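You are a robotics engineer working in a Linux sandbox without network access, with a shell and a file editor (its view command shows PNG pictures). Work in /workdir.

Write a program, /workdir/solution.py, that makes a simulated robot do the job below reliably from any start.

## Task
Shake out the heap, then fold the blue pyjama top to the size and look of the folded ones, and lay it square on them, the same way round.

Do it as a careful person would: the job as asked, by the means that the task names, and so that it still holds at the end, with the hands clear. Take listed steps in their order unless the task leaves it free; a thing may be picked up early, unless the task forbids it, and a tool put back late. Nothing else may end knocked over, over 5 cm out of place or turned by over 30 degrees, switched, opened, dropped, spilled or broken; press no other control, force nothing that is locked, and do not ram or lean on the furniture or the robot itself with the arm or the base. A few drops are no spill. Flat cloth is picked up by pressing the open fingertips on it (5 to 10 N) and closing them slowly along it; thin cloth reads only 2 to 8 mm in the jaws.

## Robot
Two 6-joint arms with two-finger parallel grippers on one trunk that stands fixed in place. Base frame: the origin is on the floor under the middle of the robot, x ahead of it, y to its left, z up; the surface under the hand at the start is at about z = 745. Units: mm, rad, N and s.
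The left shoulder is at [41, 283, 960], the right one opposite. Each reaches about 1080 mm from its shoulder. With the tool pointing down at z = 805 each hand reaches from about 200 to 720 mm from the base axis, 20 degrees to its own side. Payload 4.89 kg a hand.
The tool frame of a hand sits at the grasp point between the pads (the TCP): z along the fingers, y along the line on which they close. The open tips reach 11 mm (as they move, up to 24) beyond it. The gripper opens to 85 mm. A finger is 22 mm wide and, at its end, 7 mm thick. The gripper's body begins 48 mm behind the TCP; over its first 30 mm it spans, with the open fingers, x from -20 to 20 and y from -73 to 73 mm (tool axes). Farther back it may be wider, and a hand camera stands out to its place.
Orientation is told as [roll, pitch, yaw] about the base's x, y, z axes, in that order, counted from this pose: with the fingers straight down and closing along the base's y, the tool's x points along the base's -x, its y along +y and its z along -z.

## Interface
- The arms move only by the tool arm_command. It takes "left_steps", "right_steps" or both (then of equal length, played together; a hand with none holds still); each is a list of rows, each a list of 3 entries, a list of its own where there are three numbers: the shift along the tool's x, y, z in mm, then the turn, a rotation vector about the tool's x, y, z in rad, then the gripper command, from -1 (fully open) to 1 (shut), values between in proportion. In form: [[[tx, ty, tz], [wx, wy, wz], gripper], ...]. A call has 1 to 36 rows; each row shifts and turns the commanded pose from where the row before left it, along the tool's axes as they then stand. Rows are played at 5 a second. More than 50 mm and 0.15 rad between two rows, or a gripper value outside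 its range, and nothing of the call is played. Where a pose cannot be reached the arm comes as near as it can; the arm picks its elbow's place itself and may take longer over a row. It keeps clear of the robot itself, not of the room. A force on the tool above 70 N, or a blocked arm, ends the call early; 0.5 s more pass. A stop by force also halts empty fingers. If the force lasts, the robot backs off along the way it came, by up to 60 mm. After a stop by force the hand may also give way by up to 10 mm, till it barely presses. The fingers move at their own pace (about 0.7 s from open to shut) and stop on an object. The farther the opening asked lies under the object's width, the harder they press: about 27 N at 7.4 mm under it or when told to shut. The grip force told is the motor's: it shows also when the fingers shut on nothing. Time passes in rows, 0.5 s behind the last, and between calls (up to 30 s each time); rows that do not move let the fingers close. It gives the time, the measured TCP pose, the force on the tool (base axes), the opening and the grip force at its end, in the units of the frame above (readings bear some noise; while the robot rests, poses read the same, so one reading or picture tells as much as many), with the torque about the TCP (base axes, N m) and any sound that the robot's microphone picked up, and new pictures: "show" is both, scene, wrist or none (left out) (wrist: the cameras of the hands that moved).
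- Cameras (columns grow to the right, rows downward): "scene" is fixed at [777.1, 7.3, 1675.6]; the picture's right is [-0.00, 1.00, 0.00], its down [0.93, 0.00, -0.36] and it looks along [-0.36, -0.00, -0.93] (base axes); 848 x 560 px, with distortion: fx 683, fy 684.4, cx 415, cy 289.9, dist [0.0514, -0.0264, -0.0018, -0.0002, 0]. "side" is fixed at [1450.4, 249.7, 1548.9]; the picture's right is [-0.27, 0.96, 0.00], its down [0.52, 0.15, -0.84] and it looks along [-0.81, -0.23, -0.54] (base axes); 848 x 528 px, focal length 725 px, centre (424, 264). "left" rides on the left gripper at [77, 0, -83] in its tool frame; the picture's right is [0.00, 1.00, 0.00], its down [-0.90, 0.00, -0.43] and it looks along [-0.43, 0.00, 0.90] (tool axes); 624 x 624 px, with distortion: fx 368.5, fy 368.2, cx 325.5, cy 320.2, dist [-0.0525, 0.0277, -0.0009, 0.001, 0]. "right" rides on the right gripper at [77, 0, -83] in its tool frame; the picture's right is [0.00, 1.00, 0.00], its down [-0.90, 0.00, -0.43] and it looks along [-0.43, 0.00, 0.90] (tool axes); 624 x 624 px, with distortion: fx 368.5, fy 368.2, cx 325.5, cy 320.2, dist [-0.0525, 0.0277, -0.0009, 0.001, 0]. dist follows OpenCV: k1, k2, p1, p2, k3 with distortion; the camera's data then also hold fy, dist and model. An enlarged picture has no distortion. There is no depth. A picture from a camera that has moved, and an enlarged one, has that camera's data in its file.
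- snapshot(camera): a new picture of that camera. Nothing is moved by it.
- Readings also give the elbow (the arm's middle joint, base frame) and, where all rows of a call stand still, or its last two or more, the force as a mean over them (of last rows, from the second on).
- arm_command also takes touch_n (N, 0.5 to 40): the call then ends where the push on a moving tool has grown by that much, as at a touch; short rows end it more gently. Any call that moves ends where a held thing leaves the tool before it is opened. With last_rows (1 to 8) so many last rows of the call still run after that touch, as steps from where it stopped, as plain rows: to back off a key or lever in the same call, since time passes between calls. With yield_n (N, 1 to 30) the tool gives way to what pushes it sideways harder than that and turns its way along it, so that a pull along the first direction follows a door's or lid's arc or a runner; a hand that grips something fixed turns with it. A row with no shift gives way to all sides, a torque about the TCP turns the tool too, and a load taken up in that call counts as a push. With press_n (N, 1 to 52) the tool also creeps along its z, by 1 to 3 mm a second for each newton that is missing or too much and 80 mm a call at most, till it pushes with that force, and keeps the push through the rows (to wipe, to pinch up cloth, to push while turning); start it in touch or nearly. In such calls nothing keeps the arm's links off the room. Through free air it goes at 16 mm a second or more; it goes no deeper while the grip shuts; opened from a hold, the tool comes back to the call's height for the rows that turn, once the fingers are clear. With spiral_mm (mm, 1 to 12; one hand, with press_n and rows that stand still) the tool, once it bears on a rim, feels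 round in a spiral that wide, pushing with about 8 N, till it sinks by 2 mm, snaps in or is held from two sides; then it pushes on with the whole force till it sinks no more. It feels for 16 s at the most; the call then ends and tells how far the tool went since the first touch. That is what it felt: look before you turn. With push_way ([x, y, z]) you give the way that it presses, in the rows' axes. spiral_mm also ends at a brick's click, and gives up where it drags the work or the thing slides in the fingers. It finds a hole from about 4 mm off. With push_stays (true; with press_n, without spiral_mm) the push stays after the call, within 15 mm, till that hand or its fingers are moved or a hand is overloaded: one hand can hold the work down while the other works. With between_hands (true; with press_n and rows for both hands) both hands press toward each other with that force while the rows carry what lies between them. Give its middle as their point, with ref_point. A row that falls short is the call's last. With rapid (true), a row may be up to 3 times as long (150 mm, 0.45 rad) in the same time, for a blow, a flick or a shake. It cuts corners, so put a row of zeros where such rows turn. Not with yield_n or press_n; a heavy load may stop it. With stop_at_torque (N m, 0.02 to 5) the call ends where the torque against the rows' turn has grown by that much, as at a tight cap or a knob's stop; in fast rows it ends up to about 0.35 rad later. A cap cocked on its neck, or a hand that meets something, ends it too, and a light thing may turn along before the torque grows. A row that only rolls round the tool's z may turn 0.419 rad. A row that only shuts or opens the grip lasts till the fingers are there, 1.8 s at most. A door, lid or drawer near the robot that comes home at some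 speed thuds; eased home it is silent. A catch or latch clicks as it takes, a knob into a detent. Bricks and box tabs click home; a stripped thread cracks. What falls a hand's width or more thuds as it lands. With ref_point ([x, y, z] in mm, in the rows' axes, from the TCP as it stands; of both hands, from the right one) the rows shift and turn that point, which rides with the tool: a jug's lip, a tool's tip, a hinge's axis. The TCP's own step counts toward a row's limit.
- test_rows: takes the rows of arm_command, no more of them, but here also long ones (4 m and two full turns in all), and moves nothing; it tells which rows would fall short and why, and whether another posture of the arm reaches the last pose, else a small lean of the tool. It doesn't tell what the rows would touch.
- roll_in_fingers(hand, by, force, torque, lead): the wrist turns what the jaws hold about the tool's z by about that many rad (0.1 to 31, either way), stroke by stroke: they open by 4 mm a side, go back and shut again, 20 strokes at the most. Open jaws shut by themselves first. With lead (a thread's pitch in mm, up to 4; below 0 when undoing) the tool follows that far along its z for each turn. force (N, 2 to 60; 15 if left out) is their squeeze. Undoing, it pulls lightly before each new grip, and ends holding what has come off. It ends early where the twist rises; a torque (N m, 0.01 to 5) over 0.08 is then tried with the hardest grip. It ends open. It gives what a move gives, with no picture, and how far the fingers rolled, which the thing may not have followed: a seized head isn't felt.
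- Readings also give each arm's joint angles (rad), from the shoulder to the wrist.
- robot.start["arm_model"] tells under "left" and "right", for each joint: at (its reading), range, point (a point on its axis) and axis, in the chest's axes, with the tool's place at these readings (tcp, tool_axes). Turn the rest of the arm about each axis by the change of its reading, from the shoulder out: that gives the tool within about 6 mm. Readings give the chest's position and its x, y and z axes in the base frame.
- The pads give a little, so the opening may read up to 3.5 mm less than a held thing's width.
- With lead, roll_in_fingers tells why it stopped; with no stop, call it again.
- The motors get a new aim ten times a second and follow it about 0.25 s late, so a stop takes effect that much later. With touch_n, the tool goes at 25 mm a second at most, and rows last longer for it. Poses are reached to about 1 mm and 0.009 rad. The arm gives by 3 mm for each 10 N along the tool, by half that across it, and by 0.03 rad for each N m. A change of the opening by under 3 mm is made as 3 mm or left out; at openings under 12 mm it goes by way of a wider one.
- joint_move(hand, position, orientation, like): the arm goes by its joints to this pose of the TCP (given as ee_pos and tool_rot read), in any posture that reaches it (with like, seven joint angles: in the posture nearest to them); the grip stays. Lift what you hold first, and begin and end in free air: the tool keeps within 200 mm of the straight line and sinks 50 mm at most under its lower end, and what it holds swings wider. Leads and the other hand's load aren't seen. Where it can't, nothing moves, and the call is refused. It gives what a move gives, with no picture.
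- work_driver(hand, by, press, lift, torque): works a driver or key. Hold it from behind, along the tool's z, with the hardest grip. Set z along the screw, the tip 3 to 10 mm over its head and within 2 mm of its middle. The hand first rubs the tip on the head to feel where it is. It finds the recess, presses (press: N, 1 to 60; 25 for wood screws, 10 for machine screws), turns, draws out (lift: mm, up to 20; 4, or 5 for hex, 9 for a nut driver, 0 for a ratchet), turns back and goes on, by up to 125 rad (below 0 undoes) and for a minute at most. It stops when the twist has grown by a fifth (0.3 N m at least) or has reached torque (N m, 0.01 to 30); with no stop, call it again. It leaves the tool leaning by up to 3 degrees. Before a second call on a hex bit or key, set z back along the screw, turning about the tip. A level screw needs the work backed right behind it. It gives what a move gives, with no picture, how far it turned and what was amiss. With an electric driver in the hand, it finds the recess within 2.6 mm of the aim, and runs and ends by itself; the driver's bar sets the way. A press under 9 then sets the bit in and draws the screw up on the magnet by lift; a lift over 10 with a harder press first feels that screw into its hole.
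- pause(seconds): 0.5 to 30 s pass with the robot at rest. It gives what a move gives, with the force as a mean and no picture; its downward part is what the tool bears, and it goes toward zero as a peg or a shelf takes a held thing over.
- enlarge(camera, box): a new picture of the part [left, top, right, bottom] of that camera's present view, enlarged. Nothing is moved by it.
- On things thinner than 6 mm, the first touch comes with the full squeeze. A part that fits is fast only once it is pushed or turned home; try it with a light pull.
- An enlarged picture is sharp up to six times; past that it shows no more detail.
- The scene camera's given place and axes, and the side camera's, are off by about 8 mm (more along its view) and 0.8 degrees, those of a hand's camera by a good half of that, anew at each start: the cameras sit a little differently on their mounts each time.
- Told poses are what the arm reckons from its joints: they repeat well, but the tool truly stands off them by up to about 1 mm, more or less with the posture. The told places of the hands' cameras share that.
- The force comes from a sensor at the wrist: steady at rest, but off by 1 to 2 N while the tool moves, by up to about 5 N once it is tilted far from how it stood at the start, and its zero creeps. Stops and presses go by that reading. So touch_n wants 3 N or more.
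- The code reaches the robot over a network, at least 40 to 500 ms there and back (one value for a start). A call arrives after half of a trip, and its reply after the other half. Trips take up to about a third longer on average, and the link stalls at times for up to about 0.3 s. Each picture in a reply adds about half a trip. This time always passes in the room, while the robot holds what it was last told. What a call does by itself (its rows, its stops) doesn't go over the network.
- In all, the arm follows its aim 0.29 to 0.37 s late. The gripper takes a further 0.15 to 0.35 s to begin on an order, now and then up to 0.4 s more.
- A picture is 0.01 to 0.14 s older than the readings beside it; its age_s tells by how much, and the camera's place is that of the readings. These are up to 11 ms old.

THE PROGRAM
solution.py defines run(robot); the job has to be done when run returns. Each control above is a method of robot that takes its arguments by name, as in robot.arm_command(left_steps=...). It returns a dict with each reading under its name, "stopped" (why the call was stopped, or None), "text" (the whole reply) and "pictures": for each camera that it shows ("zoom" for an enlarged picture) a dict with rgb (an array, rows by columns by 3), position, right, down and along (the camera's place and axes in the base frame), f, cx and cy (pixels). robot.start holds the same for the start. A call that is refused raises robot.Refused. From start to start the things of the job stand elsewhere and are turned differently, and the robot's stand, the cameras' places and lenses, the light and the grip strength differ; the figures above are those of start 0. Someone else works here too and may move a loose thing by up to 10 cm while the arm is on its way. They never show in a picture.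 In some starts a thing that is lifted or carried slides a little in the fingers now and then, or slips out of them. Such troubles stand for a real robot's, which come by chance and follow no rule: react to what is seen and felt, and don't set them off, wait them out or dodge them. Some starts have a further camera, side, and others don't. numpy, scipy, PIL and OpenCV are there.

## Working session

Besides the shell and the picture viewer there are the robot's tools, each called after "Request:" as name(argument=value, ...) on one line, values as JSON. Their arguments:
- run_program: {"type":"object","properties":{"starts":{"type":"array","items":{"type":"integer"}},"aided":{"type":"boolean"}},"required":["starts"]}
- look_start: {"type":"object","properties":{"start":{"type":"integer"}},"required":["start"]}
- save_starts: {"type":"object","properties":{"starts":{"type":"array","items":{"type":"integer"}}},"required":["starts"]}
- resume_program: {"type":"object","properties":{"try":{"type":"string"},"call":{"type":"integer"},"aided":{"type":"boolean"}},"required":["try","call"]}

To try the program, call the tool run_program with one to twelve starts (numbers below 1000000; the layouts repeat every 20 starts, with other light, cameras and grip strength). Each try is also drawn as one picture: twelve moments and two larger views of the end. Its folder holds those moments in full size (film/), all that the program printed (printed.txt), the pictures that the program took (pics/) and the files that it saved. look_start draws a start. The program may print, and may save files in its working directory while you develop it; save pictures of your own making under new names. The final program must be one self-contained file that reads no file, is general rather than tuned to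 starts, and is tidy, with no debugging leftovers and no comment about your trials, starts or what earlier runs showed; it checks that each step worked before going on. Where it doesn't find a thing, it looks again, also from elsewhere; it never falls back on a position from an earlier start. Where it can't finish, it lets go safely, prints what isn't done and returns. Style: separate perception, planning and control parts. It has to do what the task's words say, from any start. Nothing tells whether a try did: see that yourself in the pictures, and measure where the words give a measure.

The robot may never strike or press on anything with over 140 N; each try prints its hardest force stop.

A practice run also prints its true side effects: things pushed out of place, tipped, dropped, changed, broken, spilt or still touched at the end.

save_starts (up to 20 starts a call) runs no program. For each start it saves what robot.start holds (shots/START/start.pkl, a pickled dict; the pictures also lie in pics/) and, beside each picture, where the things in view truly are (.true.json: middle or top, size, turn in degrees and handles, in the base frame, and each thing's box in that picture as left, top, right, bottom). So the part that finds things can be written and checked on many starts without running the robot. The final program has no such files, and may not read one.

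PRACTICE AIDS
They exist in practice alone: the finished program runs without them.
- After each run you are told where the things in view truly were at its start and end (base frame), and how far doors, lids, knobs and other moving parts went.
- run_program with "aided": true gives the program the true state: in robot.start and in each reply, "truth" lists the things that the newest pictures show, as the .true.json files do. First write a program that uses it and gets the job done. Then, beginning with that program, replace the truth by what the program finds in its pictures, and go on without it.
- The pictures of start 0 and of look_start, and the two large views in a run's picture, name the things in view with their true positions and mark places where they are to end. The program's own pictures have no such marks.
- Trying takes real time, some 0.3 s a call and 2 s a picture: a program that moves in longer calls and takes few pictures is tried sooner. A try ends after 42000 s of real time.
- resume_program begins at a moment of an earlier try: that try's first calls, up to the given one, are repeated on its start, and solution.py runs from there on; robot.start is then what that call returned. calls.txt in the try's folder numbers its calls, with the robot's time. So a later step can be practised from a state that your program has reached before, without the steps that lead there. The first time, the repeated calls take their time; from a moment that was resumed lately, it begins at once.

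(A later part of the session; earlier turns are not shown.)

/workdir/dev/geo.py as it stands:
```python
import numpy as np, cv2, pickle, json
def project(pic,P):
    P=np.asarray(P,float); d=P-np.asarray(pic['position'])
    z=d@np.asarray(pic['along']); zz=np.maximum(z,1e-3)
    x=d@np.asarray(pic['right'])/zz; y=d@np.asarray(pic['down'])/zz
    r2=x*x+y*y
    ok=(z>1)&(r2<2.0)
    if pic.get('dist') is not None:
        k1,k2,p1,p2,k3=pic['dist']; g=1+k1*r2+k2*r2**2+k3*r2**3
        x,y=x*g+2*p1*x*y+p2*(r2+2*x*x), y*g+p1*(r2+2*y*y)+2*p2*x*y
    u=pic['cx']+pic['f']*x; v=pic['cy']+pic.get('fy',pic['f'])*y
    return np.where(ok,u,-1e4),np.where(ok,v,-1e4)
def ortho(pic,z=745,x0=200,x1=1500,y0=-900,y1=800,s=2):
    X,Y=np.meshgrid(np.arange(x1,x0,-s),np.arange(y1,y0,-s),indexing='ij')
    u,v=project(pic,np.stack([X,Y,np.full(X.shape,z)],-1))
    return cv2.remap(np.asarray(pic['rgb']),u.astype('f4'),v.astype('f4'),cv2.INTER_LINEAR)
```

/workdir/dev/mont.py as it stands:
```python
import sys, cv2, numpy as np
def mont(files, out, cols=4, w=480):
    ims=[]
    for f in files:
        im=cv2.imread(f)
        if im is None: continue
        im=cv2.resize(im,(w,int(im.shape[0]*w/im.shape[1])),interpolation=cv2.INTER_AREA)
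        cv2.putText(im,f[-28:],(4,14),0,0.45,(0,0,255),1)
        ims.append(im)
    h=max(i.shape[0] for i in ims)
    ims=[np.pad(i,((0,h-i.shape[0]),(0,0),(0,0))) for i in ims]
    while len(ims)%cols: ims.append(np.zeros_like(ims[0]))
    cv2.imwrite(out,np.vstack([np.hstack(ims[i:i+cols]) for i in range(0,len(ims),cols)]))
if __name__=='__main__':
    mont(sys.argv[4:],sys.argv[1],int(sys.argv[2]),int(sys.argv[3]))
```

View /tmp/a.jpg

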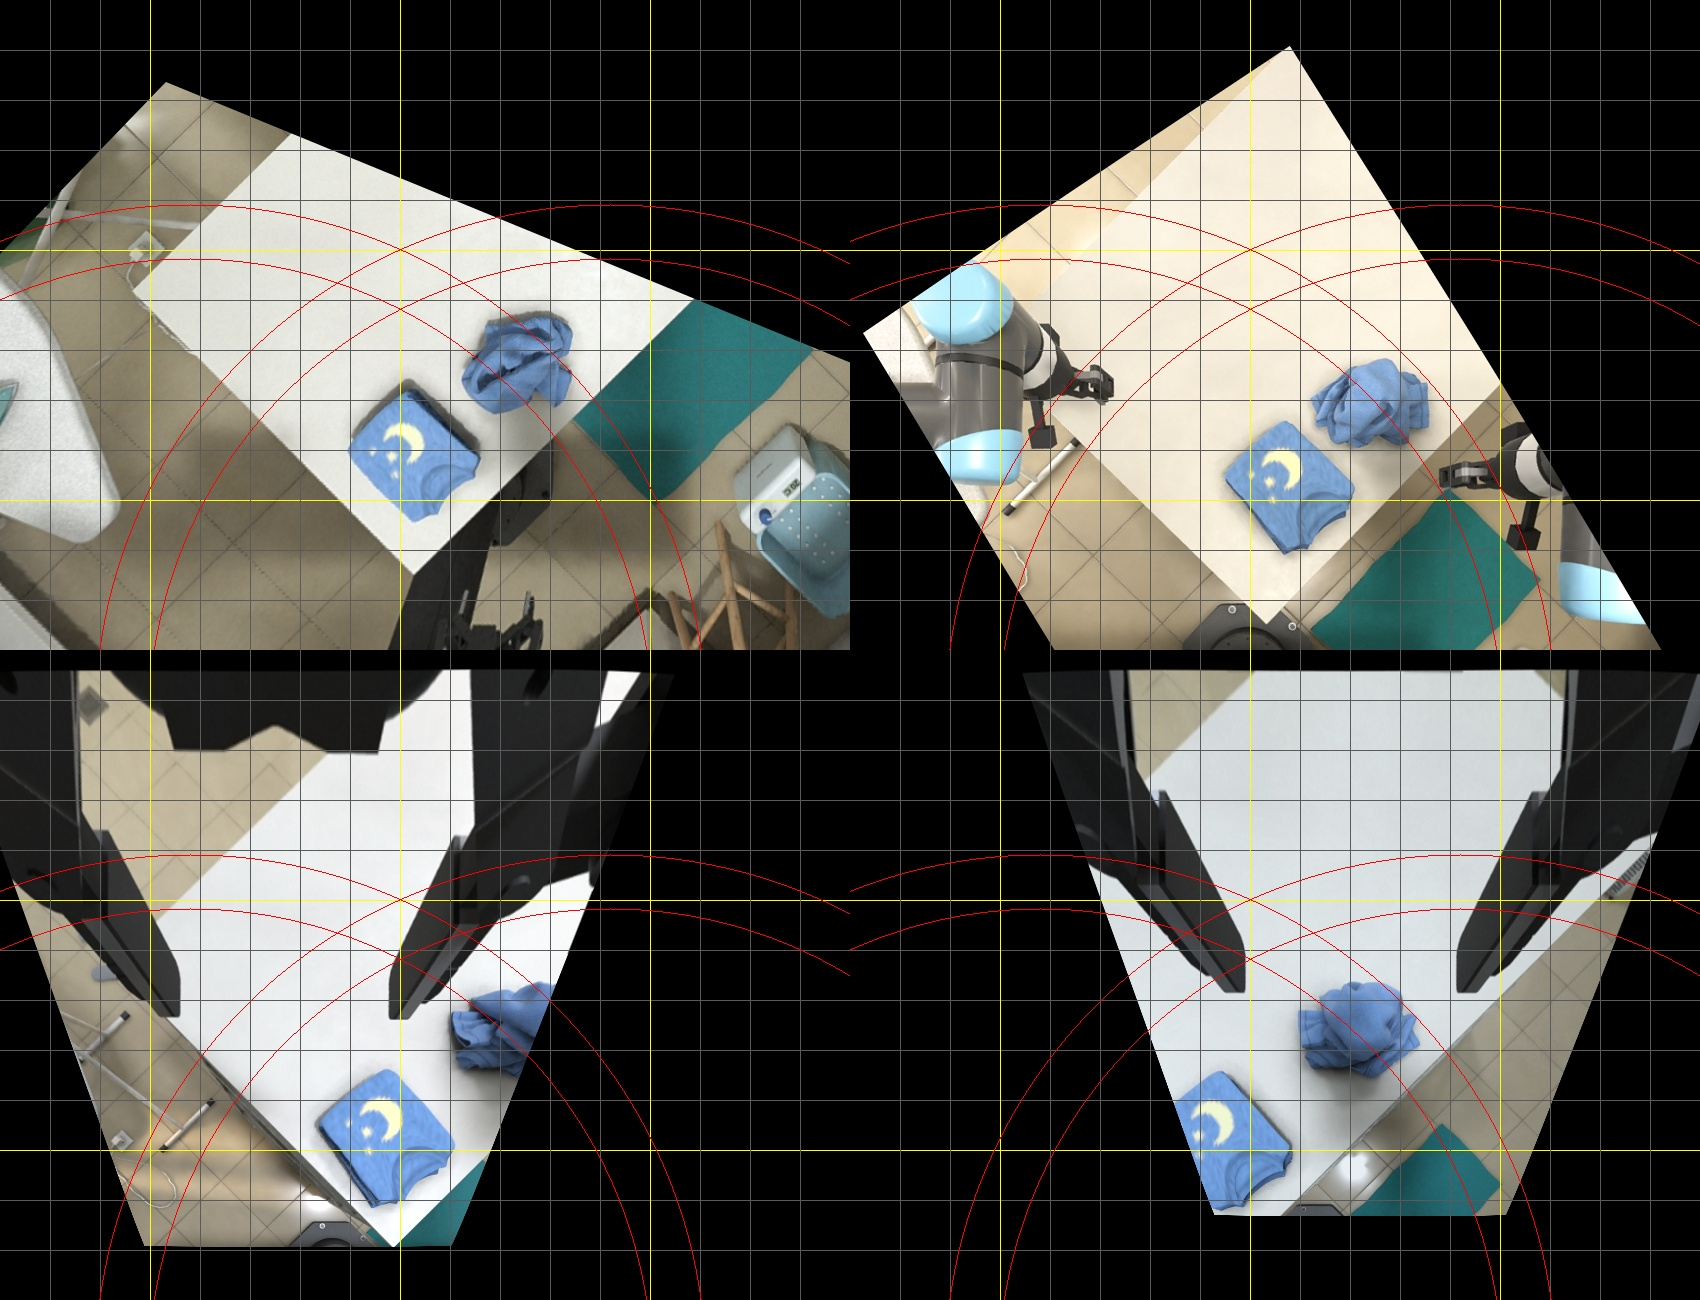

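```bash
cd /workdir; cat > dev/lib.py <<'E'
import numpy as np, cv2, time, pickle, os
from scipy.spatial.transform import Rotation as Rot
R0=np.diag([-1.,1.,-1.])
def rpy2R(rpy): return Rot.from_euler('xyz',rpy).as_matrix()@R0
def R2rpy(R): return Rot.from_matrix(R@R0).as_euler('xyz')
def down(yaw=0,tilt=0,toward=0):
    "yaw deg; fingers lean by tilt deg so that the tips point toward azimuth `toward`"
    a=np.radians(toward); ax=np.array([np.sin(a),-np.cos(a),0])
    return Rot.from_rotvec(ax*np.radians(tilt)).as_matrix()@rpy2R([0,0,np.radians(yaw)])
class Bot:
    def __init__(s,robot):
        s.r=robot; s.last=robot.start; s.grip={}
        for h in ('left','right'): s.grip[h]=-1. if s.last[h+'_grip_width']>80 else (1. if s.last[h+'_grip_width']<15 else 1-2*s.last[h+'_grip_width']/85)
    def pos(s,h): return np.array(s.last[h+'_ee_pos'],float)
    def rot(s,h): return rpy2R(s.last[h+'_tool_rot'])
    def rows(s,h,poses,grips=None):
        p,R=s.pos(h),s.rot(h); out=[]
        for i,(q,Q) in enumerate(poses):
            out.append([(R.T@(q-p)).tolist(),Rot.from_matrix(R.T@Q).as_rotvec().tolist(),float(s.grip[h] if grips is None else grips[i])]); p,R=q,Q
        return out
    def call(s,**k):
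        t=time.time(); s.last=s.r.arm_command(**k)
        if s.last['stopped']: print('  STOP',s.last['stopped'])
        return s.last
    def path(s,paths,**k):
        "paths: hand -> list of (p,R), equal lengths"
        n=len(next(iter(paths.values())))
        show=k.pop('show','none')
        for i in range(0,n,36):
            s.call(**{h+'_steps':s.rows(h,p[i:i+36]) for h,p in paths.items()},show=show if i+36>=n else 'none',**k)
            if s.last['stopped']: break
        return s.last
    def move(s,step=40,turn=0.13,hold=0,**tg):
        k={a:tg.pop(a) for a in list(tg) if a not in('left','right')}
        ways={}
        for h,w in tg.items():
            if isinstance(w,tuple): w=[w]
            p,R=s.pos(h),s.rot(h); l=[(p,R)]
            for q,Q in w:
                l.append((np.array(q,float) if q is not None else l[-1][0],Q if Q is not None else l[-1][1]))
            ways[h]=l
        m=len(next(iter(ways.values()))); paths={h:[] for h in ways}
        for j in range(1,m):
            n=1
            for h,l in ways.items():
                n=max(n,int(np.ceil(np.linalg.norm(l[j][0]-l[j-1][0])/step)),int(np.ceil(Rot.from_matrix(l[j-1][1].T@l[j][1]).magnitude()/turn)))
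            for h,l in ways.items():
                w=Rot.from_matrix(l[j-1][1].T@l[j][1]).as_rotvec()
                for i in range(1,n+1):
                    paths[h].append((l[j-1][0]+(l[j][0]-l[j-1][0])*i/n,l[j-1][1]@Rot.from_rotvec(w*i/n).as_matrix()))
        for h in paths: paths[h]+= [paths[h][-1]]*hold
        s.path(paths,**k)
        for h,l in ways.items():
            e=np.linalg.norm(s.pos(h)-l[-1][0])
            if e>5 and not k.get('touch_n'): print('  short',h,round(e),s.pos(h),l[-1][0])
        return s.last
    def setgrip(s,n=1,**tg):
        k={a:tg.pop(a) for a in list(tg) if a not in('left','right')}
        k.setdefault('show','none')
        st={h+'_steps':[[[0,0,0],[0,0,0],float(g)] for g in np.linspace(s.grip[h],v,n+1)[1:]] for h,v in tg.items()}
        s.grip.update(tg)
        return s.call(**st,**k)
    def info(s,tag=''):
        l=s.last
        print(tag,'t',l['time_s'],'real',round(time.time()-T0),*[f"{h[0]}: {l[h+'_ee_pos']} F{l[h+'_ft_force']} w{l[h+'_grip_width']} f{l[h+'_finger_force']}" for h in('left','right')],flush=True)
    def snap(s,c,name=None):
        r=s.r.snapshot(camera=c); p=r['pictures'][c]
        s.truth=r.get('truth')
        if name: pickle.dump((p,r.get('truth')),open(name+'.pkl','wb'))
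        return p
T0=time.time()
def top(truth):
    th=truth['things'] if isinstance(truth,dict) else truth
    return [t for t in th if t['name'].startswith('blue')][0]
E
cat > dev/mk.sh <<'E'
#!/bin/bash
cat /workdir/dev/geo.py /workdir/dev/lib.py "$1" > /workdir/solution.py
E
chmod +x dev/mk.sh
cat > dev/e1.py <<'E'
def run(robot):
    b=Bot(robot)
    print(os.getcwd(), robot.start['truth'])
    t=top(robot.start['truth']); c=np.array(t['centre'])
    # reach checks
    for h,tg,R in [('right',(880,0,765),down()),('right',(860,0,765),down()),('right',(970,-420,765),down()),('right',(980,0,765),down(0,30,27)),('left',(980,0,765),down(0,30,-27)),('right',(800,-100,1400),down()),('right',(800,0,1500),down(0,60,20))]:
        r=robot.test_rows(**{h+'_steps':b.rows(h,[(np.array(tg,float),R)])})
        print(tg,r['text'])
    b.move(right=((c[0],c[1],900),down()),show='wrist'); b.info('above')
    b.move(right=((c[0],c[1],800),down()),step=20); b.info('in')
    b.setgrip(right=1,n=5); b.info('shut'); print(b.last['text'])
    b.move(right=((c[0],c[1],1000),down())); b.info('up')
    b.move(right=((800,-150,1330),down()),left=((550,300,1100),down(-60,45,-60)),hold=5,show='both'); b.info('hang')
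    print(b.last['truth']); print(b.last['text'])
    b.snap('side')
E
dev/mk.sh dev/e1.py
```

```text
(no output)
```

Request:
run_program(starts=[0], aided=true)

```text
start 0: the program ran to its end; ended at 13 s after 13 calls; force stops 0; side effects: pyjama top is still touched; picture: runs/002_start0/film.png
truly, at the start (base frame, mm): blue pyjama top middle [728.0, -218.0, 777.0], its own corners (two of the hem, then the upper outer ends) [[799.0, -268.0, 747.0], [731.0, -227.0, 746.0], [764.0, -114.0, 746.0], [716.0, -311.0, 746.0]], the middle of its top edge [684.0, -135.0, 747.0], 20% lying open; folded pyjama top middle [519.0, 32.0, 776.0], turned 129.0 degrees; folded pyjama top middle [511.0, 32.0, 755.0], turned 126.0 degrees
truly, at the end (base frame, mm): blue pyjama top middle [782.0, -177.0, 1141.0], its own corners (two of the hem, then the upper outer ends) [[857.0, -177.0, 1089.0], [801.0, -183.0, 1135.0], [790.0, -130.0, 1067.0], [857.0, -204.0, 982.0]], the middle of its top edge [703.0, -125.0, 1073.0], 13% lying open; folded pyjama top middle [519.0, 32.0, 776.0], turned 129.0 degrees; folded pyjama top middle [511.0, 32.0, 755.0], turned 126.0 degrees
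1]
right_tool_rot: [0.0, 0.0, 0.0]
right_ft_force: [0.1, 0.2, 1.0]
right_mean force: [0.2, 0.02, 0.94]
right_wrist_torque: [-0.02, 0.02, 0.0]
right_grip_width: 8.8
right_finger_force: 26.6
right_joint angles: [0.099, 0.707, 0.0, 1.527, 2.232, 1.571, 0.101]
right_elbow: [334.1, -384.9, 1283.1]
right joints allow a turn about the tool's z of: [2.967, -3.142]
chest position: [0.2, -0.1, 960.1]
chest axes: [[1.0, 0.0, 0.0], [0.0, 1.0, 0.0], [0.0, 0.0, 1.0]]
up t 10.9 real 232 l: [515.5, 219.8, 1122.0] F[-0.1, -0.2, 0.6] w85.2 f0.0 r: [727.4, -217.8, 999.7] F[0.4, 0.1, -0.6] w8.8 f27.2
  short right 113 [ 775.  -171.2 1222. ] [ 800. -150. 1330.]
  short left 27 [ 540.   275.6 1107. ] [ 550.  300. 1100.]
hang t 13.1 real 372 l: [540.0, 275.6, 1107.0] F[-1.7, -2.2, 1.2] w85.2 f0.0 r: [775.0, -171.2, 1222.0] F[0.5, -0.2, -0.7] w8.8 f26.8
[{'name': 'blue pyjama top', 'centre': [783.0, -178.0, 1141.0], 'corners': [[890.0, -202.0, 1073.0], [856.0, -124.0, 1147.0], [682.0, -152.0, 1029.0], [688.0, -183.0, 1048.0]], 'top_z': 1248.0, 'own_corners': [[858.0, -177.0, 1090.0], [802.0, -183.0, 1135.0], [791.0, -130.0, 1067.0], [858.0, -209.0, 983.0]], 'lies_open': 0.13, 'neck': [706.0, -129.0, 1071.0]}, {'name': 'folded pyjama top', 'centre': [519.0, 32.0, 776.0], 'size': [189.0, 229.0, 21.0], 'yaw': 129.0, 'tilt': 0, 'foot_top_z': [766.0, 786.0]}, {'name': 'folded pyjama top', 'centre': [511.0, 32.0, 755.0], 'size': [189.0, 229.0, 21.0], 'yaw': 126.0, 'tilt': 0, 'foot_top_z': [745.0, 766.0]}]
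time_s: 13.1
left_ee_pos: [540.0, 275.6, 1107.0]
left_tool_rot: [-0.105, -0.558, -0.684]
left_ft_force: [-1.7, -2.2, 1.2]
left_wrist_torque: [0.33, -0.14, 0.23]
left_grip_width: 85.2
left_finger_force: 0.0
left_joint angles: [-0.23, -0.243, 0.0, 2.04, 2.073, 1.07, -0.874]
left_elbow: [-38.2, 390.1, 1373.0]
right_ee_pos: [775.0, -171.2, 1222.0]
right_tool_rot: [0.001, -0.007, -0.001]
right_ft_force: [0.5, -0.2, -0.7]
right_wrist_torque: [0.01, 0.07, -0.01]
right_grip_width: 8.8
right_finger_force: 26.8
right_joint angles: [0.157, 0.897, 0.0, 0.019, 0.923, 1.573, 0.159]
right_elbow: [387.0, -361.0, 1224.9]
right hand out of reach, approached as far as the arm can: row 7 (row 7: joint 3 at its end (1 is at the shoulder); short by 10.0 mm and 0.0 rad)
left joints allow a turn about the tool's z of: [2.094, -3.84]
right joints allow a turn about the tool's z of: [2.793, -3.142]
chest position: [0.3, -0.1, 960.1]
chest axes: [[1.0, 0.0001, -0.0001], [-0.0001, 1.0, 0.0], [0.0001, 0.0, 1.0]]
```

```bash
cd /workdir; ls -R runs/002_start0 | head -60; cat runs/002_start0/calls.txt | cut -c1-200; grep -v -E "^(left_|right_|chest)" runs/002_start0/printed.txt | cut -c1-400 | head -50
```

```text
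runs/002_start0:
calls.txt
film
film.png
pics
printed.txt
solution.py

runs/002_start0/film:
00_0s.png
01_0s.png
02_9s.png
03_9s.png
04_9s.png
05_9s.png
06_13s.png
07_13s.png
08_13s.png
09_13s.png
10_13s.png
11_13s.png

runs/002_start0/pics:
000_left.json
000_left.png
000_right.json
000_right.png
000_scene.json
000_scene.png
000_side.json
000_side.png
008_right.json
008_right.png
013_left.json
013_left.png
013_right.json
013_right.png
013_scene.json
013_scene.png
014_side.json
014_side.png
1 0.1 s test_rows
2 0.2 s test_rows
3 0.3 s test_rows
4 0.3 s test_rows
5 0.4 s test_rows
6 0.5 s test_rows
7 0.6 s test_rows
8 2.7 s arm_command
9 4.6 s arm_command
10 9.2 s arm_command
11 10.9 s arm_command
12 13.1 s arm_command
13 13.3 s snapshot
/workdir/runs/002_start0 [{'name': 'blue pyjama top', 'centre': [728.0, -218.0, 777.0], 'corners': [[800.0, -292.0, 756.0], [774.0, -102.0, 757.0], [665.0, -126.0, 751.0], [711.0, -338.0, 749.0]], 'top_z': 853.0, 'own_corners': [[799.0, -268.0, 747.0], [731.0, -227.0, 746.0], [764.0, -114.0, 746.0], [716.0, -311.0, 746.0]], 'lies_open': 0.2, 'neck': [684.0, -135.0, 747.0]}, {'name': 'folded pyjama
(880, 0, 765) every row is in reach
(860, 0, 765) every row is in reach
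(970, -420, 765) every row is in reach
(980, 0, 765) every row is in reach
(980, 0, 765) every row is in reach
(800, -100, 1400) right hand would fall short: row 1 (row 1: joint 3 at its end (1 is at the shoulder); short by 156.0 mm and 0.0 rad; no clear posture reaches the last pose from here)
(800, 0, 1500) every row is in reach
above t 2.7 real 11 l: [515.4, 219.9, 1122.2] F[-0.7, -0.2, 0.5] w85.2 f0.1 r: [728.3, -218.4, 900.1] F[-0.2, 0.0, 0.4] w85.2 f0.0
in t 4.6 real 31 l: [515.5, 219.8, 1122.1] F[-0.3, -0.4, 0.4] w85.2 f0.0 r: [728.1, -218.5, 800.0] F[0.5, -0.2, 0.9] w85.2 f0.0
shut t 9.2 real 161 l: [515.5, 219.8, 1122.1] F[-0.4, -0.2, 0.2] w85.2 f0.0 r: [728.0, -218.2, 800.1] F[0.1, 0.2, 1.0] w8.8 f26.6
time_s: 9.2
right joints allow a turn about the tool's z of: [2.967, -3.142]
up t 10.9 real 232 l: [515.5, 219.8, 1122.0] F[-0.1, -0.2, 0.6] w85.2 f0.0 r: [727.4, -217.8, 999.7] F[0.4, 0.1, -0.6] w8.8 f27.2
  short right 113 [ 775.  -171.2 1222. ] [ 800. -150. 1330.]
  short left 27 [ 540.   275.6 1107. ] [ 550.  300. 1100.]
hang t 13.1 real 372 l: [540.0, 275.6, 1107.0] F[-1.7, -2.2, 1.2] w85.2 f0.0 r: [775.0, -171.2, 1222.0] F[0.5, -0.2, -0.7] w8.8 f26.8
[{'name': 'blue pyjama top', 'centre': [783.0, -178.0, 1141.0], 'corners': [[890.0, -202.0, 1073.0], [856.0, -124.0, 1147.0], [682.0, -152.0, 1029.0], [688.0, -183.0, 1048.0]], 'top_z': 1248.0, 'own_corners': [[858.0, -177.0, 1090.0], [802.0, -183.0, 1135.0], [791.0, -130.0, 1067.0], [858.0, -209.0, 983.0]], 'lies_open': 0.13, 'neck': [706.0, -129.0, 1071.0]}, {'name': 'folded pyjama top', 'centre
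time_s: 13.1
right hand out of reach, approached as far as the arm can: row 7 (row 7: joint 3 at its end (1 is at the shoulder); short by 10.0 mm and 0.0 rad)
left joints allow a turn about the tool's z of: [2.094, -3.84]
right joints allow a turn about the tool's z of: [2.793, -3.142]
```

View /workdir/runs/002_start0/film.png

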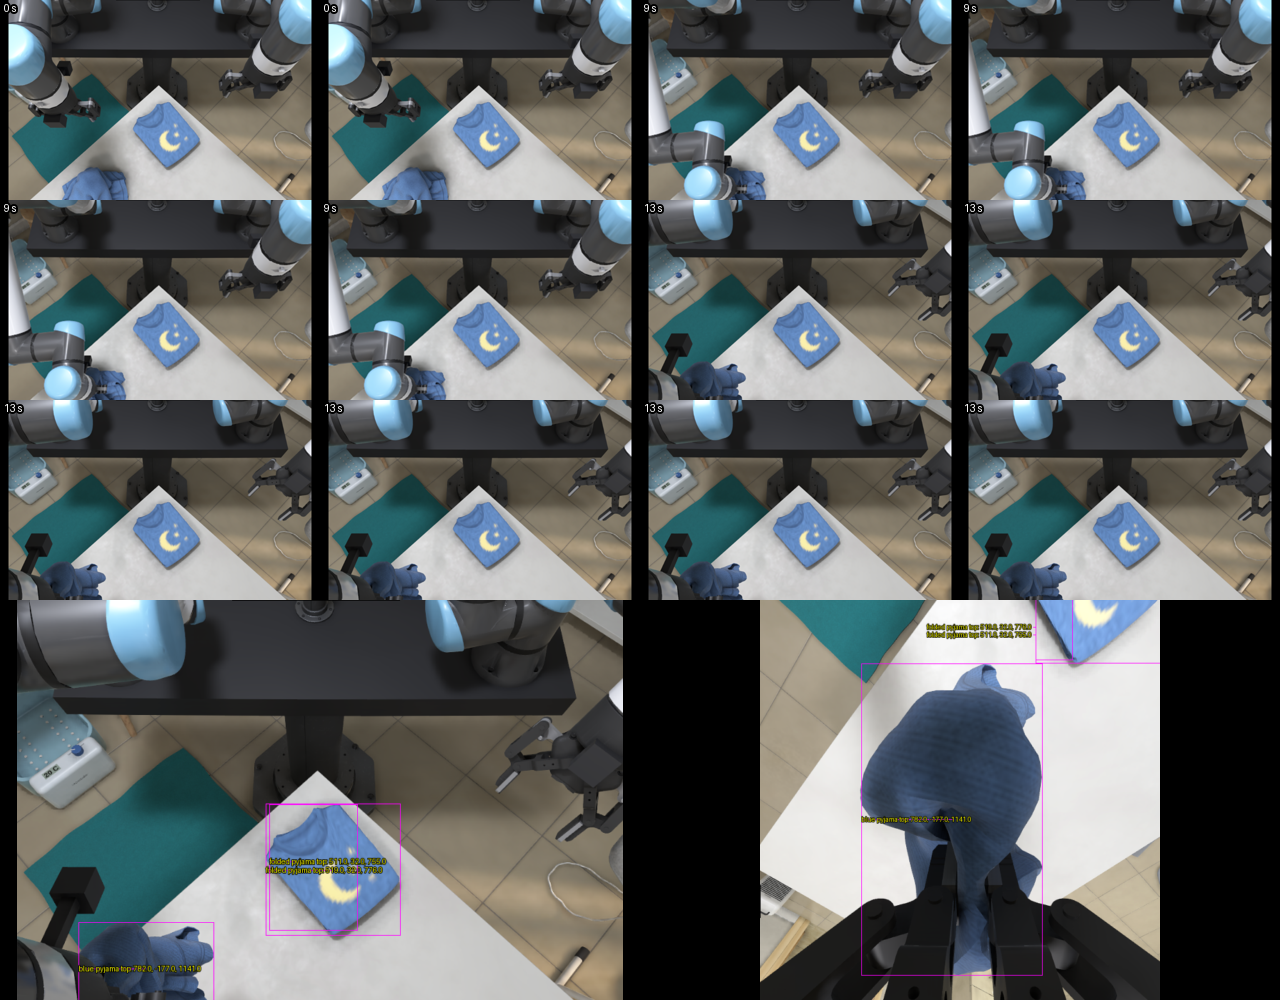

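```bash
cd /workdir; python3 dev/mont.py /tmp/a.jpg 3 620 runs/002_start0/pics/008_right.png runs/002_start0/pics/013_left.png runs/002_start0/pics/014_side.png
```

```text
(no output)
```

View /tmp/a.jpg

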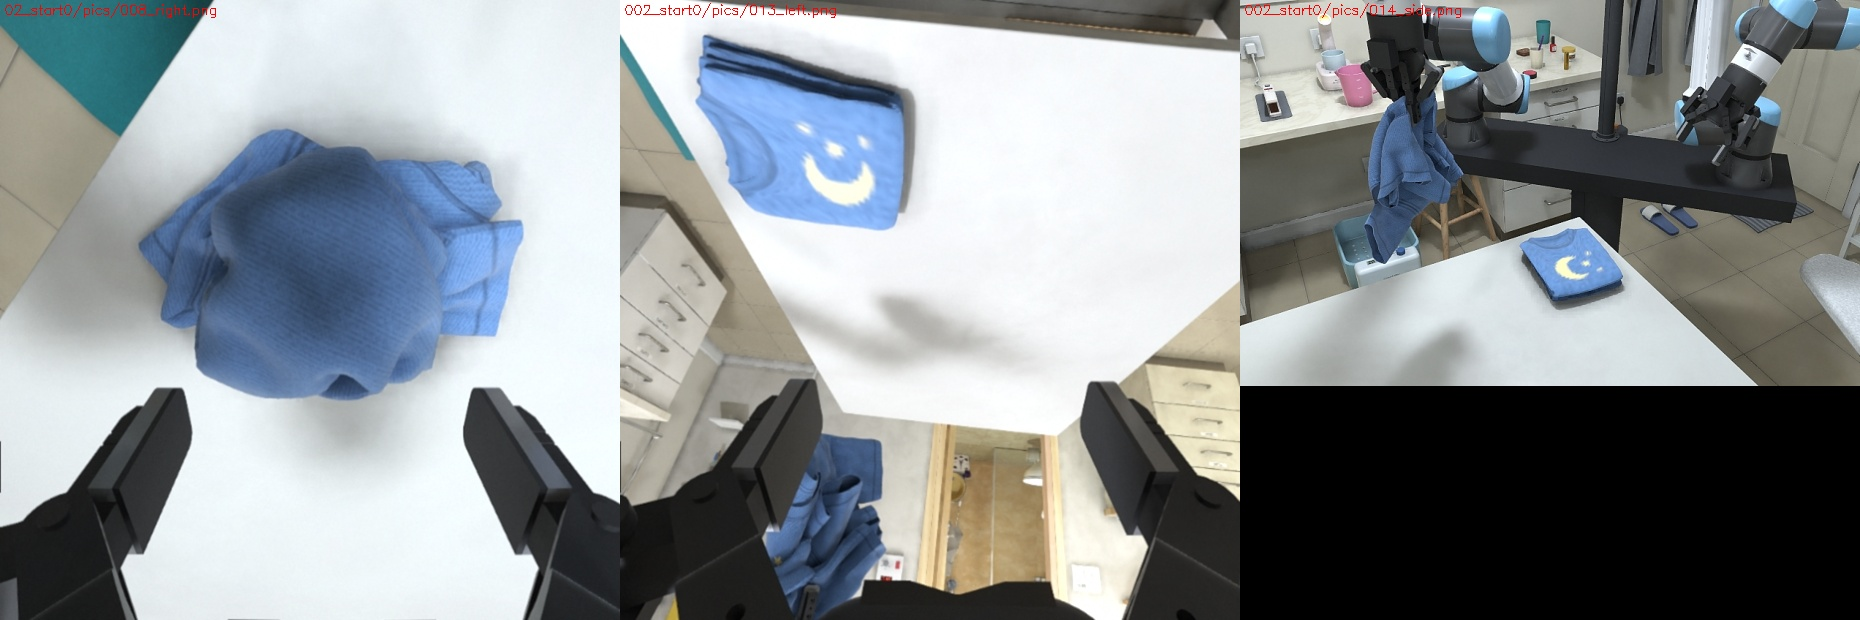

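```bash
which gcc g++ cc clang tcc rustc go as ld; python3 - <<'E'
import pkgutil
print([m.name for m in pkgutil.iter_modules() if 'site-packages' in str(m.module_finder)])
E
lscpu | grep -E "Model name|Flags|MHz" | cut -c1-600; df -h /workdir /tmp | cat
```

```text
['OpenGL', 'PIL', 'absl', 'etils', 'fsspec', 'glfw', 'importlib_resources', 'mujoco', 'numpy', 'scipy', 'typing_extensions', 'zipp']
Filesystem      Size  Used Avail Use% Mounted on
/dev/vda        252G  1.5G   80G   2% /
/dev/vda        252G  1.5G   80G   2% /which: no gcc in (/usr/local/sbin:/usr/local/bin:/usr/sbin:/usr/bin:/sbin:/bin)
which: no g++ in (/usr/local/sbin:/usr/local/bin:/usr/sbin:/usr/bin:/sbin:/bin)
which: no cc in (/usr/local/sbin:/usr/local/bin:/usr/sbin:/usr/bin:/sbin:/bin)
which: no clang in (/usr/local/sbin:/usr/local/bin:/usr/sbin:/usr/bin:/sbin:/bin)
which: no tcc in (/usr/local/sbin:/usr/local/bin:/usr/sbin:/usr/bin:/sbin:/bin)
which: no rustc in (/usr/local/sbin:/usr/local/bin:/usr/sbin:/usr/bin:/sbin:/bin)
which: no go in (/usr/local/sbin:/usr/local/bin:/usr/sbin:/usr/bin:/sbin:/bin)
which: no as in (/usr/local/sbin:/usr/local/bin:/usr/sbin:/usr/bin:/sbin:/bin)
which: no ld in (/usr/local/sbin:/usr/local/bin:/usr/sbin:/usr/bin:/sbin:/bin)
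bash: lscpu: command not found
```

Request:
run_program(starts=[0,1,2,3,4,5,6,7,8,9,10,11], aided=true)

```text
start 0: the program ran to its end; ended at 6 s after 2 calls; force stops 0; side effects: none; picture: runs/003_start0/film.png
truly, at the start (base frame, mm): blue pyjama top middle [728.0, -218.0, 777.0], its own corners (two of the hem, then the upper outer ends) [[799.0, -268.0, 747.0], [731.0, -227.0, 746.0], [764.0, -114.0, 746.0], [716.0, -311.0, 746.0]], the middle of its top edge [684.0, -135.0, 747.0], 20% lying open; folded pyjama top middle [519.0, 32.0, 776.0], turned 129.0 degrees; folded pyjama top middle [511.0, 32.0, 755.0], turned 126.0 degrees
truly, at the end (base frame, mm): blue pyjama top middle [728.0, -218.0, 777.0], its own corners (two of the hem, then the upper outer ends) [[799.0, -268.0, 747.0], [731.0, -227.0, 746.0], [764.0, -114.0, 746.0], [716.0, -311.0, 746.0]], the middle of its top edge [684.0, -135.0, 747.0], 20% lying open; folded pyjama top middle [519.0, 32.0, 776.0], turned 129.0 degrees
abs 1798409610.6134553
survey t 2.0 real 8 l: [560.4, 199.8, 1330.2] F[-0.6, -0.7, 0.7] w85.2 f0.0 r: [559.3, -200.2, 1330.2] F[0.3, -0.1, -0.4] w85.2 f0.1
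survey t 5.5 real 19 l: [650.0, 299.7, 1100.0] F[0.3, 0.0, 1.5] w85.2 f0.0 r: [650.4, -300.5, 1099.8] F[0.4, -0.1, -0.1] w85.2 f0.0
abs 1798409629.345251

start 1: the program ran to its end; ended at 7 s after 2 calls; force stops 0; side effects: none; picture: runs/003_start1/film.png
truly, at the start (base frame, mm): blue pyjama top middle [743.0, -206.0, 777.0], its own corners (two of the hem, then the upper outer ends) [[672.0, -156.0, 747.0], [740.0, -198.0, 746.0], [707.0, -310.0, 746.0], [755.0, -114.0, 746.0]], the middle of its top edge [786.0, -289.0, 747.0], 21% lying open; folded pyjama top middle [581.0, -45.0, 776.0], turned 123.0 degrees; folded pyjama top middle [573.0, -43.0, 755.0], turned 120.0 degrees
truly, at the end (base frame, mm): blue pyjama top middle [743.0, -206.0, 777.0], its own corners (two of the hem, then the upper outer ends) [[672.0, -156.0, 747.0], [740.0, -198.0, 746.0], [707.0, -310.0, 746.0], [755.0, -114.0, 746.0]], the middle of its top edge [786.0, -289.0, 747.0], 21% lying open; folded pyjama top middle [581.0, -45.0, 776.0], turned 123.0 degrees; folded pyjama top middle [573.0, -43.0, 755.0], turned 120.0 degrees
abs 1798409566.4326627
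survey t 2.7 real 10 l: [559.6, 199.9, 1330.0] F[0.0, 0.1, -0.2] w85.2 f0.0 r: [559.0, -200.3, 1329.8] F[-0.2, -0.4, 0.1] w85.2 f0.1
survey t 6.3 real 23 l: [650.3, 299.1, 1099.9] F[-0.1, -0.5, 0.7] w85.2 f0.1 r: [650.4, -300.2, 1099.8] F[0.0, -0.1, 1.0] w85.2 f0.1
abs 1798409588.8418896

start 2: the program ran to its end; ended at 6 s after 2 calls; force stops 0; side effects: none; picture: runs/003_start2/film.png
truly, at the start (base frame, mm): blue pyjama top middle [743.0, -206.0, 777.0], its own corners (two of the hem, then the upper outer ends) [[672.0, -156.0, 747.0], [740.0, -198.0, 746.0], [707.0, -310.0, 746.0], [755.0, -113.0, 746.0]], the middle of its top edge [786.0, -289.0, 747.0], 21% lying open; folded pyjama top middle [544.0, 21.0, 776.0], turned 143.0 degrees; folded pyjama top middle [536.0, 20.0, 755.0], turned 140.0 degrees
truly, at the end (base frame, mm): blue pyjama top middle [743.0, -206.0, 777.0], its own corners (two of the hem, then the upper outer ends) [[672.0, -156.0, 747.0], [740.0, -198.0, 746.0], [707.0, -310.0, 746.0], [755.0, -113.0, 746.0]], the middle of its top edge [786.0, -289.0, 747.0], 21% lying open; folded pyjama top middle [544.0, 21.0, 776.0], turned 143.0 degrees
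abs 1798409566.1178093
survey t 2.5 real 10 l: [559.3, 200.4, 1330.3] F[0.0, -0.3, 0.6] w85.2 f0.0 r: [559.7, -200.6, 1330.1] F[0.4, -0.7, -0.6] w85.2 f0.0
survey t 6.0 real 22 l: [650.7, 299.6, 1099.5] F[-0.4, 0.4, 0.1] w85.2 f0.1 r: [651.3, -299.0, 1100.2] F[0.0, -0.2, 0.1] w85.2 f0.1
abs 1798409587.661118

start 3: the program ran to its end; ended at 6 s after 2 calls; force stops 0; side effects: none; picture: runs/003_start3/film.png
truly, at the start (base frame, mm): blue pyjama top middle [727.0, -224.0, 777.0], its own corners (two of the hem, then the upper outer ends) [[690.0, -248.0, 746.0], [711.0, -199.0, 747.0], [799.0, -135.0, 746.0], [739.0, -289.0, 746.0]], the middle of its top edge [754.0, -201.0, 789.0], 20% lying open; folded pyjama top middle [594.0, -14.0, 776.0], turned 147.0 degrees; folded pyjama top middle [586.0, -16.0, 755.0], turned 144.0 degrees
truly, at the end (base frame, mm): blue pyjama top middle [727.0, -224.0, 777.0], its own corners (two of the hem, then the upper outer ends) [[690.0, -248.0, 746.0], [711.0, -199.0, 747.0], [799.0, -135.0, 746.0], [739.0, -289.0, 746.0]], the middle of its top edge [754.0, -201.0, 789.0], 20% lying open; folded pyjama top middle [594.0, -14.0, 776.0], turned 147.0 degrees
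abs 1798409608.4370966
survey t 2.2 real 8 l: [559.7, 200.0, 1330.1] F[-1.1, -0.2, 0.7] w85.1 f0.1 r: [560.2, -200.2, 1330.0] F[0.9, 0.5, 0.1] w85.1 f0.1
survey t 5.7 real 18 l: [650.7, 299.6, 1100.1] F[-0.9, -1.2, 0.8] w85.1 f0.1 r: [650.2, -299.2, 1100.2] F[-0.4, 0.6, 0.7] w85.1 f0.1
abs 1798409626.511657

start 4: the program ran to its end; ended at 6 s after 2 calls; force stops 0; side effects: none; picture: runs/003_start4/film.png
truly, at the start (base frame, mm): blue pyjama top middle [707.0, -241.0, 777.0], its own corners (two of the hem, then the upper outer ends) [[636.0, -192.0, 747.0], [704.0, -233.0, 746.0], [672.0, -345.0, 746.0], [719.0, -149.0, 746.0]], the middle of its top edge [751.0, -325.0, 747.0], 21% lying open; folded pyjama top middle [544.0, -78.0, 776.0], turned 132.0 degrees; folded pyjama top middle [535.0, -78.0, 755.0], turned 129.0 degrees
truly, at the end (base frame, mm): blue pyjama top middle [707.0, -241.0, 777.0], its own corners (two of the hem, then the upper outer ends) [[636.0, -192.0, 747.0], [704.0, -233.0, 746.0], [672.0, -345.0, 746.0], [719.0, -149.0, 746.0]], the middle of its top edge [751.0, -325.0, 747.0], 21% lying open; folded pyjama top middle [544.0, -78.0, 776.0], turned 132.0 degrees; folded pyjama top middle [535.0, -78.0, 755.0], turned 129.0 degrees
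abs 1798409563.2504926
survey t 2.4 real 10 l: [559.6, 199.4, 1330.5] F[-0.1, 0.3, 0.1] w85.2 f0.1 r: [559.2, -199.6, 1329.8] F[-0.1, 0.0, -0.3] w85.2 f0.1
survey t 6.0 real 22 l: [649.9, 299.7, 1099.0] F[-0.1, 0.0, -0.2] w85.2 f0.0 r: [650.8, -300.9, 1100.2] F[0.0, -0.7, -0.5] w85.2 f0.1
abs 1798409585.275246

start 5: the program ran to its end; ended at 7 s after 2 calls; force stops 0; side effects: none; picture: runs/003_start5/film.png
truly, at the start (base frame, mm): blue pyjama top middle [779.0, -236.0, 777.0], its own corners (two of the hem, then the upper outer ends) [[816.0, -212.0, 746.0], [795.0, -260.0, 747.0], [707.0, -324.0, 746.0], [767.0, -170.0, 746.0]], the middle of its top edge [752.0, -259.0, 789.0], 19% lying open; folded pyjama top middle [597.0, -40.0, 776.0], turned 135.0 degrees; folded pyjama top middle [589.0, -40.0, 755.0], turned 132.0 degrees
truly, at the end (base frame, mm): blue pyjama top middle [779.0, -236.0, 777.0], its own corners (two of the hem, then the upper outer ends) [[816.0, -212.0, 746.0], [795.0, -260.0, 747.0], [707.0, -324.0, 746.0], [767.0, -170.0, 746.0]], the middle of its top edge [752.0, -259.0, 789.0], 19% lying open; folded pyjama top middle [597.0, -40.0, 776.0], turned 135.0 degrees; folded pyjama top middle [589.0, -40.0, 755.0], turned 132.0 degrees
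abs 1798409606.9978743
survey t 2.3 real 9 l: [559.6, 200.2, 1330.6] F[0.4, -0.2, 0.0] w85.1 f0.1 r: [560.1, -200.3, 1330.6] F[-0.6, -0.1, 0.9] w85.1 f0.0
survey t 6.3 real 20 l: [650.5, 299.9, 1100.3] F[0.2, -0.3, 0.3] w85.1 f0.0 r: [650.5, -299.9, 1100.0] F[-0.4, 0.3, 0.9] w85.1 f0.0
abs 1798409627.3437562

start 6: the program ran to its end; ended at 6 s after 2 calls; force stops 0; side effects: none; picture: runs/003_start6/film.png
truly, at the start (base frame, mm): blue pyjama top middle [743.0, -206.0, 777.0], its own corners (two of the hem, then the upper outer ends) [[672.0, -156.0, 747.0], [740.0, -198.0, 746.0], [707.0, -310.0, 746.0], [755.0, -114.0, 746.0]], the middle of its top edge [786.0, -289.0, 747.0], 21% lying open; folded pyjama top middle [559.0, 8.0, 776.0], turned 125.0 degrees; folded pyjama top middle [550.0, 9.0, 755.0], turned 122.0 degrees
truly, at the end (base frame, mm): blue pyjama top middle [743.0, -206.0, 777.0], its own corners (two of the hem, then the upper outer ends) [[672.0, -156.0, 747.0], [740.0, -198.0, 746.0], [707.0, -310.0, 746.0], [755.0, -114.0, 746.0]], the middle of its top edge [786.0, -289.0, 747.0], 21% lying open; folded pyjama top middle [559.0, 8.0, 776.0], turned 125.0 degrees
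abs 1798409566.3196816
survey t 2.2 real 9 l: [559.4, 199.8, 1330.4] F[-0.7, 0.2, 0.1] w85.2 f0.1 r: [559.7, -200.3, 1329.7] F[0.4, -0.3, 0.5] w85.2 f0.1
survey t 5.8 real 21 l: [650.4, 300.3, 1099.5] F[0.5, 0.4, 0.0] w85.2 f0.0 r: [650.3, -300.4, 1100.2] F[-0.1, -0.5, 0.1] w85.2 f0.0
abs 1798409587.2796252

start 7: the program ran to its end; ended at 6 s after 2 calls; force stops 0; side effects: none; picture: runs/003_start7/film.png
truly, at the start (base frame, mm): blue pyjama top middle [728.0, -218.0, 777.0], its own corners (two of the hem, then the upper outer ends) [[799.0, -268.0, 747.0], [731.0, -227.0, 746.0], [764.0, -114.0, 746.0], [716.0, -311.0, 746.0]], the middle of its top edge [684.0, -135.0, 747.0], 20% lying open; folded pyjama top middle [566.0, 38.0, 776.0], turned 147.0 degrees; folded pyjama top middle [558.0, 36.0, 755.0], turned 145.0 degrees
truly, at the end (base frame, mm): blue pyjama top middle [728.0, -218.0, 777.0], its own corners (two of the hem, then the upper outer ends) [[799.0, -268.0, 747.0], [731.0, -227.0, 746.0], [764.0, -114.0, 746.0], [716.0, -311.0, 746.0]], the middle of its top edge [684.0, -135.0, 747.0], 20% lying open; folded pyjama top middle [566.0, 38.0, 776.0], turned 147.0 degrees; folded pyjama top middle [558.0, 36.0, 755.0], turned 145.0 degrees
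abs 1798409609.1720648
survey t 2.4 real 9 l: [560.1, 200.4, 1330.5] F[-0.7, -1.0, -0.1] w85.1 f0.0 r: [560.3, -200.1, 1330.2] F[-0.3, -0.2, -0.5] w85.1 f0.0
survey t 5.9 real 19 l: [650.0, 300.1, 1099.9] F[-0.5, -0.6, -0.1] w85.1 f0.0 r: [650.1, -299.7, 1100.0] F[-0.3, 0.4, -0.5] w85.1 f0.1
abs 1798409628.4830062

start 8: the program ran to its end; ended at 6 s after 2 calls; force stops 0; side effects: none; picture: runs/003_start8/film.png
truly, at the start (base frame, mm): blue pyjama top middle [728.0, -289.0, 777.0], its own corners (two of the hem, then the upper outer ends) [[799.0, -338.0, 747.0], [731.0, -297.0, 746.0], [764.0, -185.0, 746.0], [716.0, -381.0, 746.0]], the middle of its top edge [684.0, -205.0, 747.0], 20% lying open; folded pyjama top middle [565.0, -16.0, 776.0], turned 142.0 degrees; folded pyjama top middle [557.0, -18.0, 755.0], turned 139.0 degrees
truly, at the end (base frame, mm): blue pyjama top middle [728.0, -289.0, 777.0], its own corners (two of the hem, then the upper outer ends) [[799.0, -338.0, 747.0], [731.0, -297.0, 746.0], [764.0, -185.0, 746.0], [716.0, -381.0, 746.0]], the middle of its top edge [684.0, -205.0, 747.0], 20% lying open; folded pyjama top middle [565.0, -16.0, 776.0], turned 142.0 degrees
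abs 1798409565.5953958
survey t 2.5 real 10 l: [559.7, 199.9, 1329.9] F[-0.2, -1.5, -0.8] w85.2 f0.0 r: [559.8, -199.9, 1329.9] F[-0.1, -0.2, -0.1] w85.2 f0.2
survey t 6.1 real 22 l: [650.1, 299.9, 1099.5] F[-0.2, -0.9, 0.1] w85.2 f0.0 r: [650.6, -300.7, 1099.9] F[0.2, 0.5, 0.2] w85.2 f0.0
abs 1798409587.440856

start 9: the program ran to its end; ended at 6 s after 2 calls; force stops 0; side effects: none; picture: runs/003_start9/film.png
truly, at the start (base frame, mm): blue pyjama top middle [727.0, -224.0, 777.0], its own corners (two of the hem, then the upper outer ends) [[690.0, -247.0, 746.0], [711.0, -199.0, 747.0], [799.0, -135.0, 746.0], [739.0, -289.0, 746.0]], the middle of its top edge [754.0, -201.0, 789.0], 20% lying open; folded pyjama top middle [505.0, 20.0, 776.0], turned 134.0 degrees; folded pyjama top middle [497.0, 20.0, 755.0], turned 131.0 degrees
truly, at the end (base frame, mm): blue pyjama top middle [727.0, -224.0, 777.0], its own corners (two of the hem, then the upper outer ends) [[690.0, -247.0, 746.0], [711.0, -199.0, 747.0], [799.0, -135.0, 746.0], [739.0, -289.0, 746.0]], the middle of its top edge [754.0, -201.0, 789.0], 20% lying open
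abs 1798409563.5028272
survey t 2.2 real 10 l: [560.0, 200.3, 1329.7] F[-0.2, -0.1, -0.1] w85.2 f0.0 r: [559.0, -199.8, 1329.5] F[-0.4, 0.5, 1.0] w85.2 f0.0
survey t 5.7 real 22 l: [650.6, 299.4, 1099.8] F[-0.3, -0.4, 0.2] w85.2 f0.1 r: [650.6, -300.0, 1100.7] F[-0.2, -0.2, 0.6] w85.2 f0.0
abs 1798409585.3372989

start 10: the program ran to its end; ended at 6 s after 2 calls; force stops 0; side effects: none; picture: runs/003_start10/film.png
truly, at the start (base frame, mm): blue pyjama top middle [672.0, -277.0, 777.0], its own corners (two of the hem, then the upper outer ends) [[601.0, -227.0, 747.0], [669.0, -268.0, 746.0], [636.0, -380.0, 746.0], [684.0, -184.0, 746.0]], the middle of its top edge [716.0, -360.0, 747.0], 21% lying open; folded pyjama top middle [438.0, -58.0, 776.0], turned 134.0 degrees; folded pyjama top middle [430.0, -59.0, 755.0], turned 131.0 degrees
truly, at the end (base frame, mm): blue pyjama top middle [672.0, -277.0, 777.0], its own corners (two of the hem, then the upper outer ends) [[601.0, -227.0, 747.0], [669.0, -268.0, 746.0], [636.0, -380.0, 746.0], [684.0, -184.0, 746.0]], the middle of its top edge [716.0, -360.0, 747.0], 21% lying open
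abs 1798409608.1890805
survey t 2.5 real 9 l: [560.2, 200.3, 1330.0] F[0.3, 0.0, 0.0] w85.0 f0.1 r: [559.5, -199.3, 1330.0] F[-0.2, -0.2, 0.4] w85.0 f0.0
survey t 6.0 real 19 l: [650.3, 299.7, 1100.1] F[-0.1, 0.6, 0.4] w85.0 f0.1 r: [650.5, -299.3, 1099.9] F[-0.3, -0.5, -0.6] w85.0 f0.0
abs 1798409627.2397435

start 11: the program ran to its end; ended at 6 s after 2 calls; force stops 0; side effects: none; picture: runs/003_start11/film.png
truly, at the start (base frame, mm): blue pyjama top middle [708.0, -236.0, 777.0], its own corners (two of the hem, then the upper outer ends) [[745.0, -212.0, 746.0], [724.0, -260.0, 747.0], [637.0, -324.0, 746.0], [696.0, -170.0, 746.0]], the middle of its top edge [681.0, -259.0, 789.0], 19% lying open; folded pyjama top middle [559.0, -13.0, 776.0], turned 153.0 degrees; folded pyjama top middle [551.0, -16.0, 755.0], turned 150.0 degrees
truly, at the end (base frame, mm): blue pyjama top middle [708.0, -236.0, 777.0], its own corners (two of the hem, then the upper outer ends) [[745.0, -212.0, 746.0], [724.0, -260.0, 747.0], [637.0, -324.0, 746.0], [696.0, -170.0, 746.0]], the middle of its top edge [681.0, -259.0, 789.0], 19% lying open; folded pyjama top middle [559.0, -13.0, 776.0], turned 153.0 degrees
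abs 1798409607.2408135
survey t 2.5 real 9 l: [560.2, 199.8, 1330.1] F[0.4, -0.4, -0.3] w85.2 f0.0 r: [560.1, -199.9, 1330.0] F[-0.1, 0.4, 0.1] w85.2 f0.0
survey t 6.0 real 20 l: [650.6, 299.9, 1099.4] F[0.4, 0.2, -0.3] w85.2 f0.0 r: [650.6, -300.7, 1100.5] F[-0.1, 0.1, -0.5] w85.2 f0.1
abs 1798409627.067013
```

```bash
cd /workdir; grep -H abs runs/*/printed.txt; paste - - < /tmp/load.txt | head -40
```

```text
runs/003_start0/printed.txt:abs 1798409610.6134553
runs/003_start0/printed.txt:abs 1798409629.345251
runs/003_start1/printed.txt:abs 1798409566.4326627
runs/003_start1/printed.txt:abs 1798409588.8418896
runs/003_start10/printed.txt:abs 1798409608.1890805
runs/003_start10/printed.txt:abs 1798409627.2397435
runs/003_start11/printed.txt:abs 1798409607.2408135
runs/003_start11/printed.txt:abs 1798409627.067013
runs/003_start2/printed.txt:abs 1798409566.1178093
runs/003_start2/printed.txt:abs 1798409587.661118
runs/003_start3/printed.txt:abs 1798409608.4370966
runs/003_start3/printed.txt:abs 1798409626.511657
runs/003_start4/printed.txt:abs 1798409563.2504926
runs/003_start4/printed.txt:abs 1798409585.275246
runs/003_start5/printed.txt:abs 1798409606.9978743
runs/003_start5/printed.txt:abs 1798409627.3437562
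runs/003_start6/printed.txt:abs 1798409566.3196816
runs/003_start6/printed.txt:abs 1798409587.2796252
runs/003_start7/printed.txt:abs 1798409609.1720648
runs/003_start7/printed.txt:abs 1798409628.4830062
runs/003_start8/printed.txt:abs 1798409565.5953958
runs/003_start8/printed.txt:abs 1798409587.440856
runs/003_start9/printed.txt:abs 1798409563.5028272
runs/003_start9/printed.txt:abs 1798409585.3372989
1798409441	0.00 0.00 0.00 5/132 1132
1798409451	0.00 0.00 0.00 2/127 1137
1798409461	0.00 0.00 0.00 2/127 1140
1798409471	0.00 0.00 0.00 2/127 1143
1798409481	0.00 0.00 0.00 1/127 1146
1798409491	0.00 0.00 0.00 1/127 1149
1798409501	0.00 0.00 0.00 2/127 1152
1798409511	0.00 0.00 0.00 1/126 1155
1798409521	0.00 0.00 0.00 2/126 1158
1798409531	0.00 0.00 0.00 2/126 1161
1798409541	0.00 0.00 0.00 2/126 1164
1798409551	0.00 0.00 0.00 1/126 1167
1798409561	0.00 0.00 0.00 1/126 1170
1798409571	0.00 0.00 0.00 1/151 1222
1798409581	0.00 0.00 0.00 2/151 1225
1798409591	0.08 0.02 0.01 2/133 1228
1798409601	0.07 0.02 0.00 1/131 1272
1798409611	0.06 0.01 0.00 2/153 1338
1798409621	0.05 0.01 0.00 1/153 1341
1798409631	0.04 0.01 0.00 1/135 1344
1798409641	0.03 0.01 0.00 2/134 1384
```

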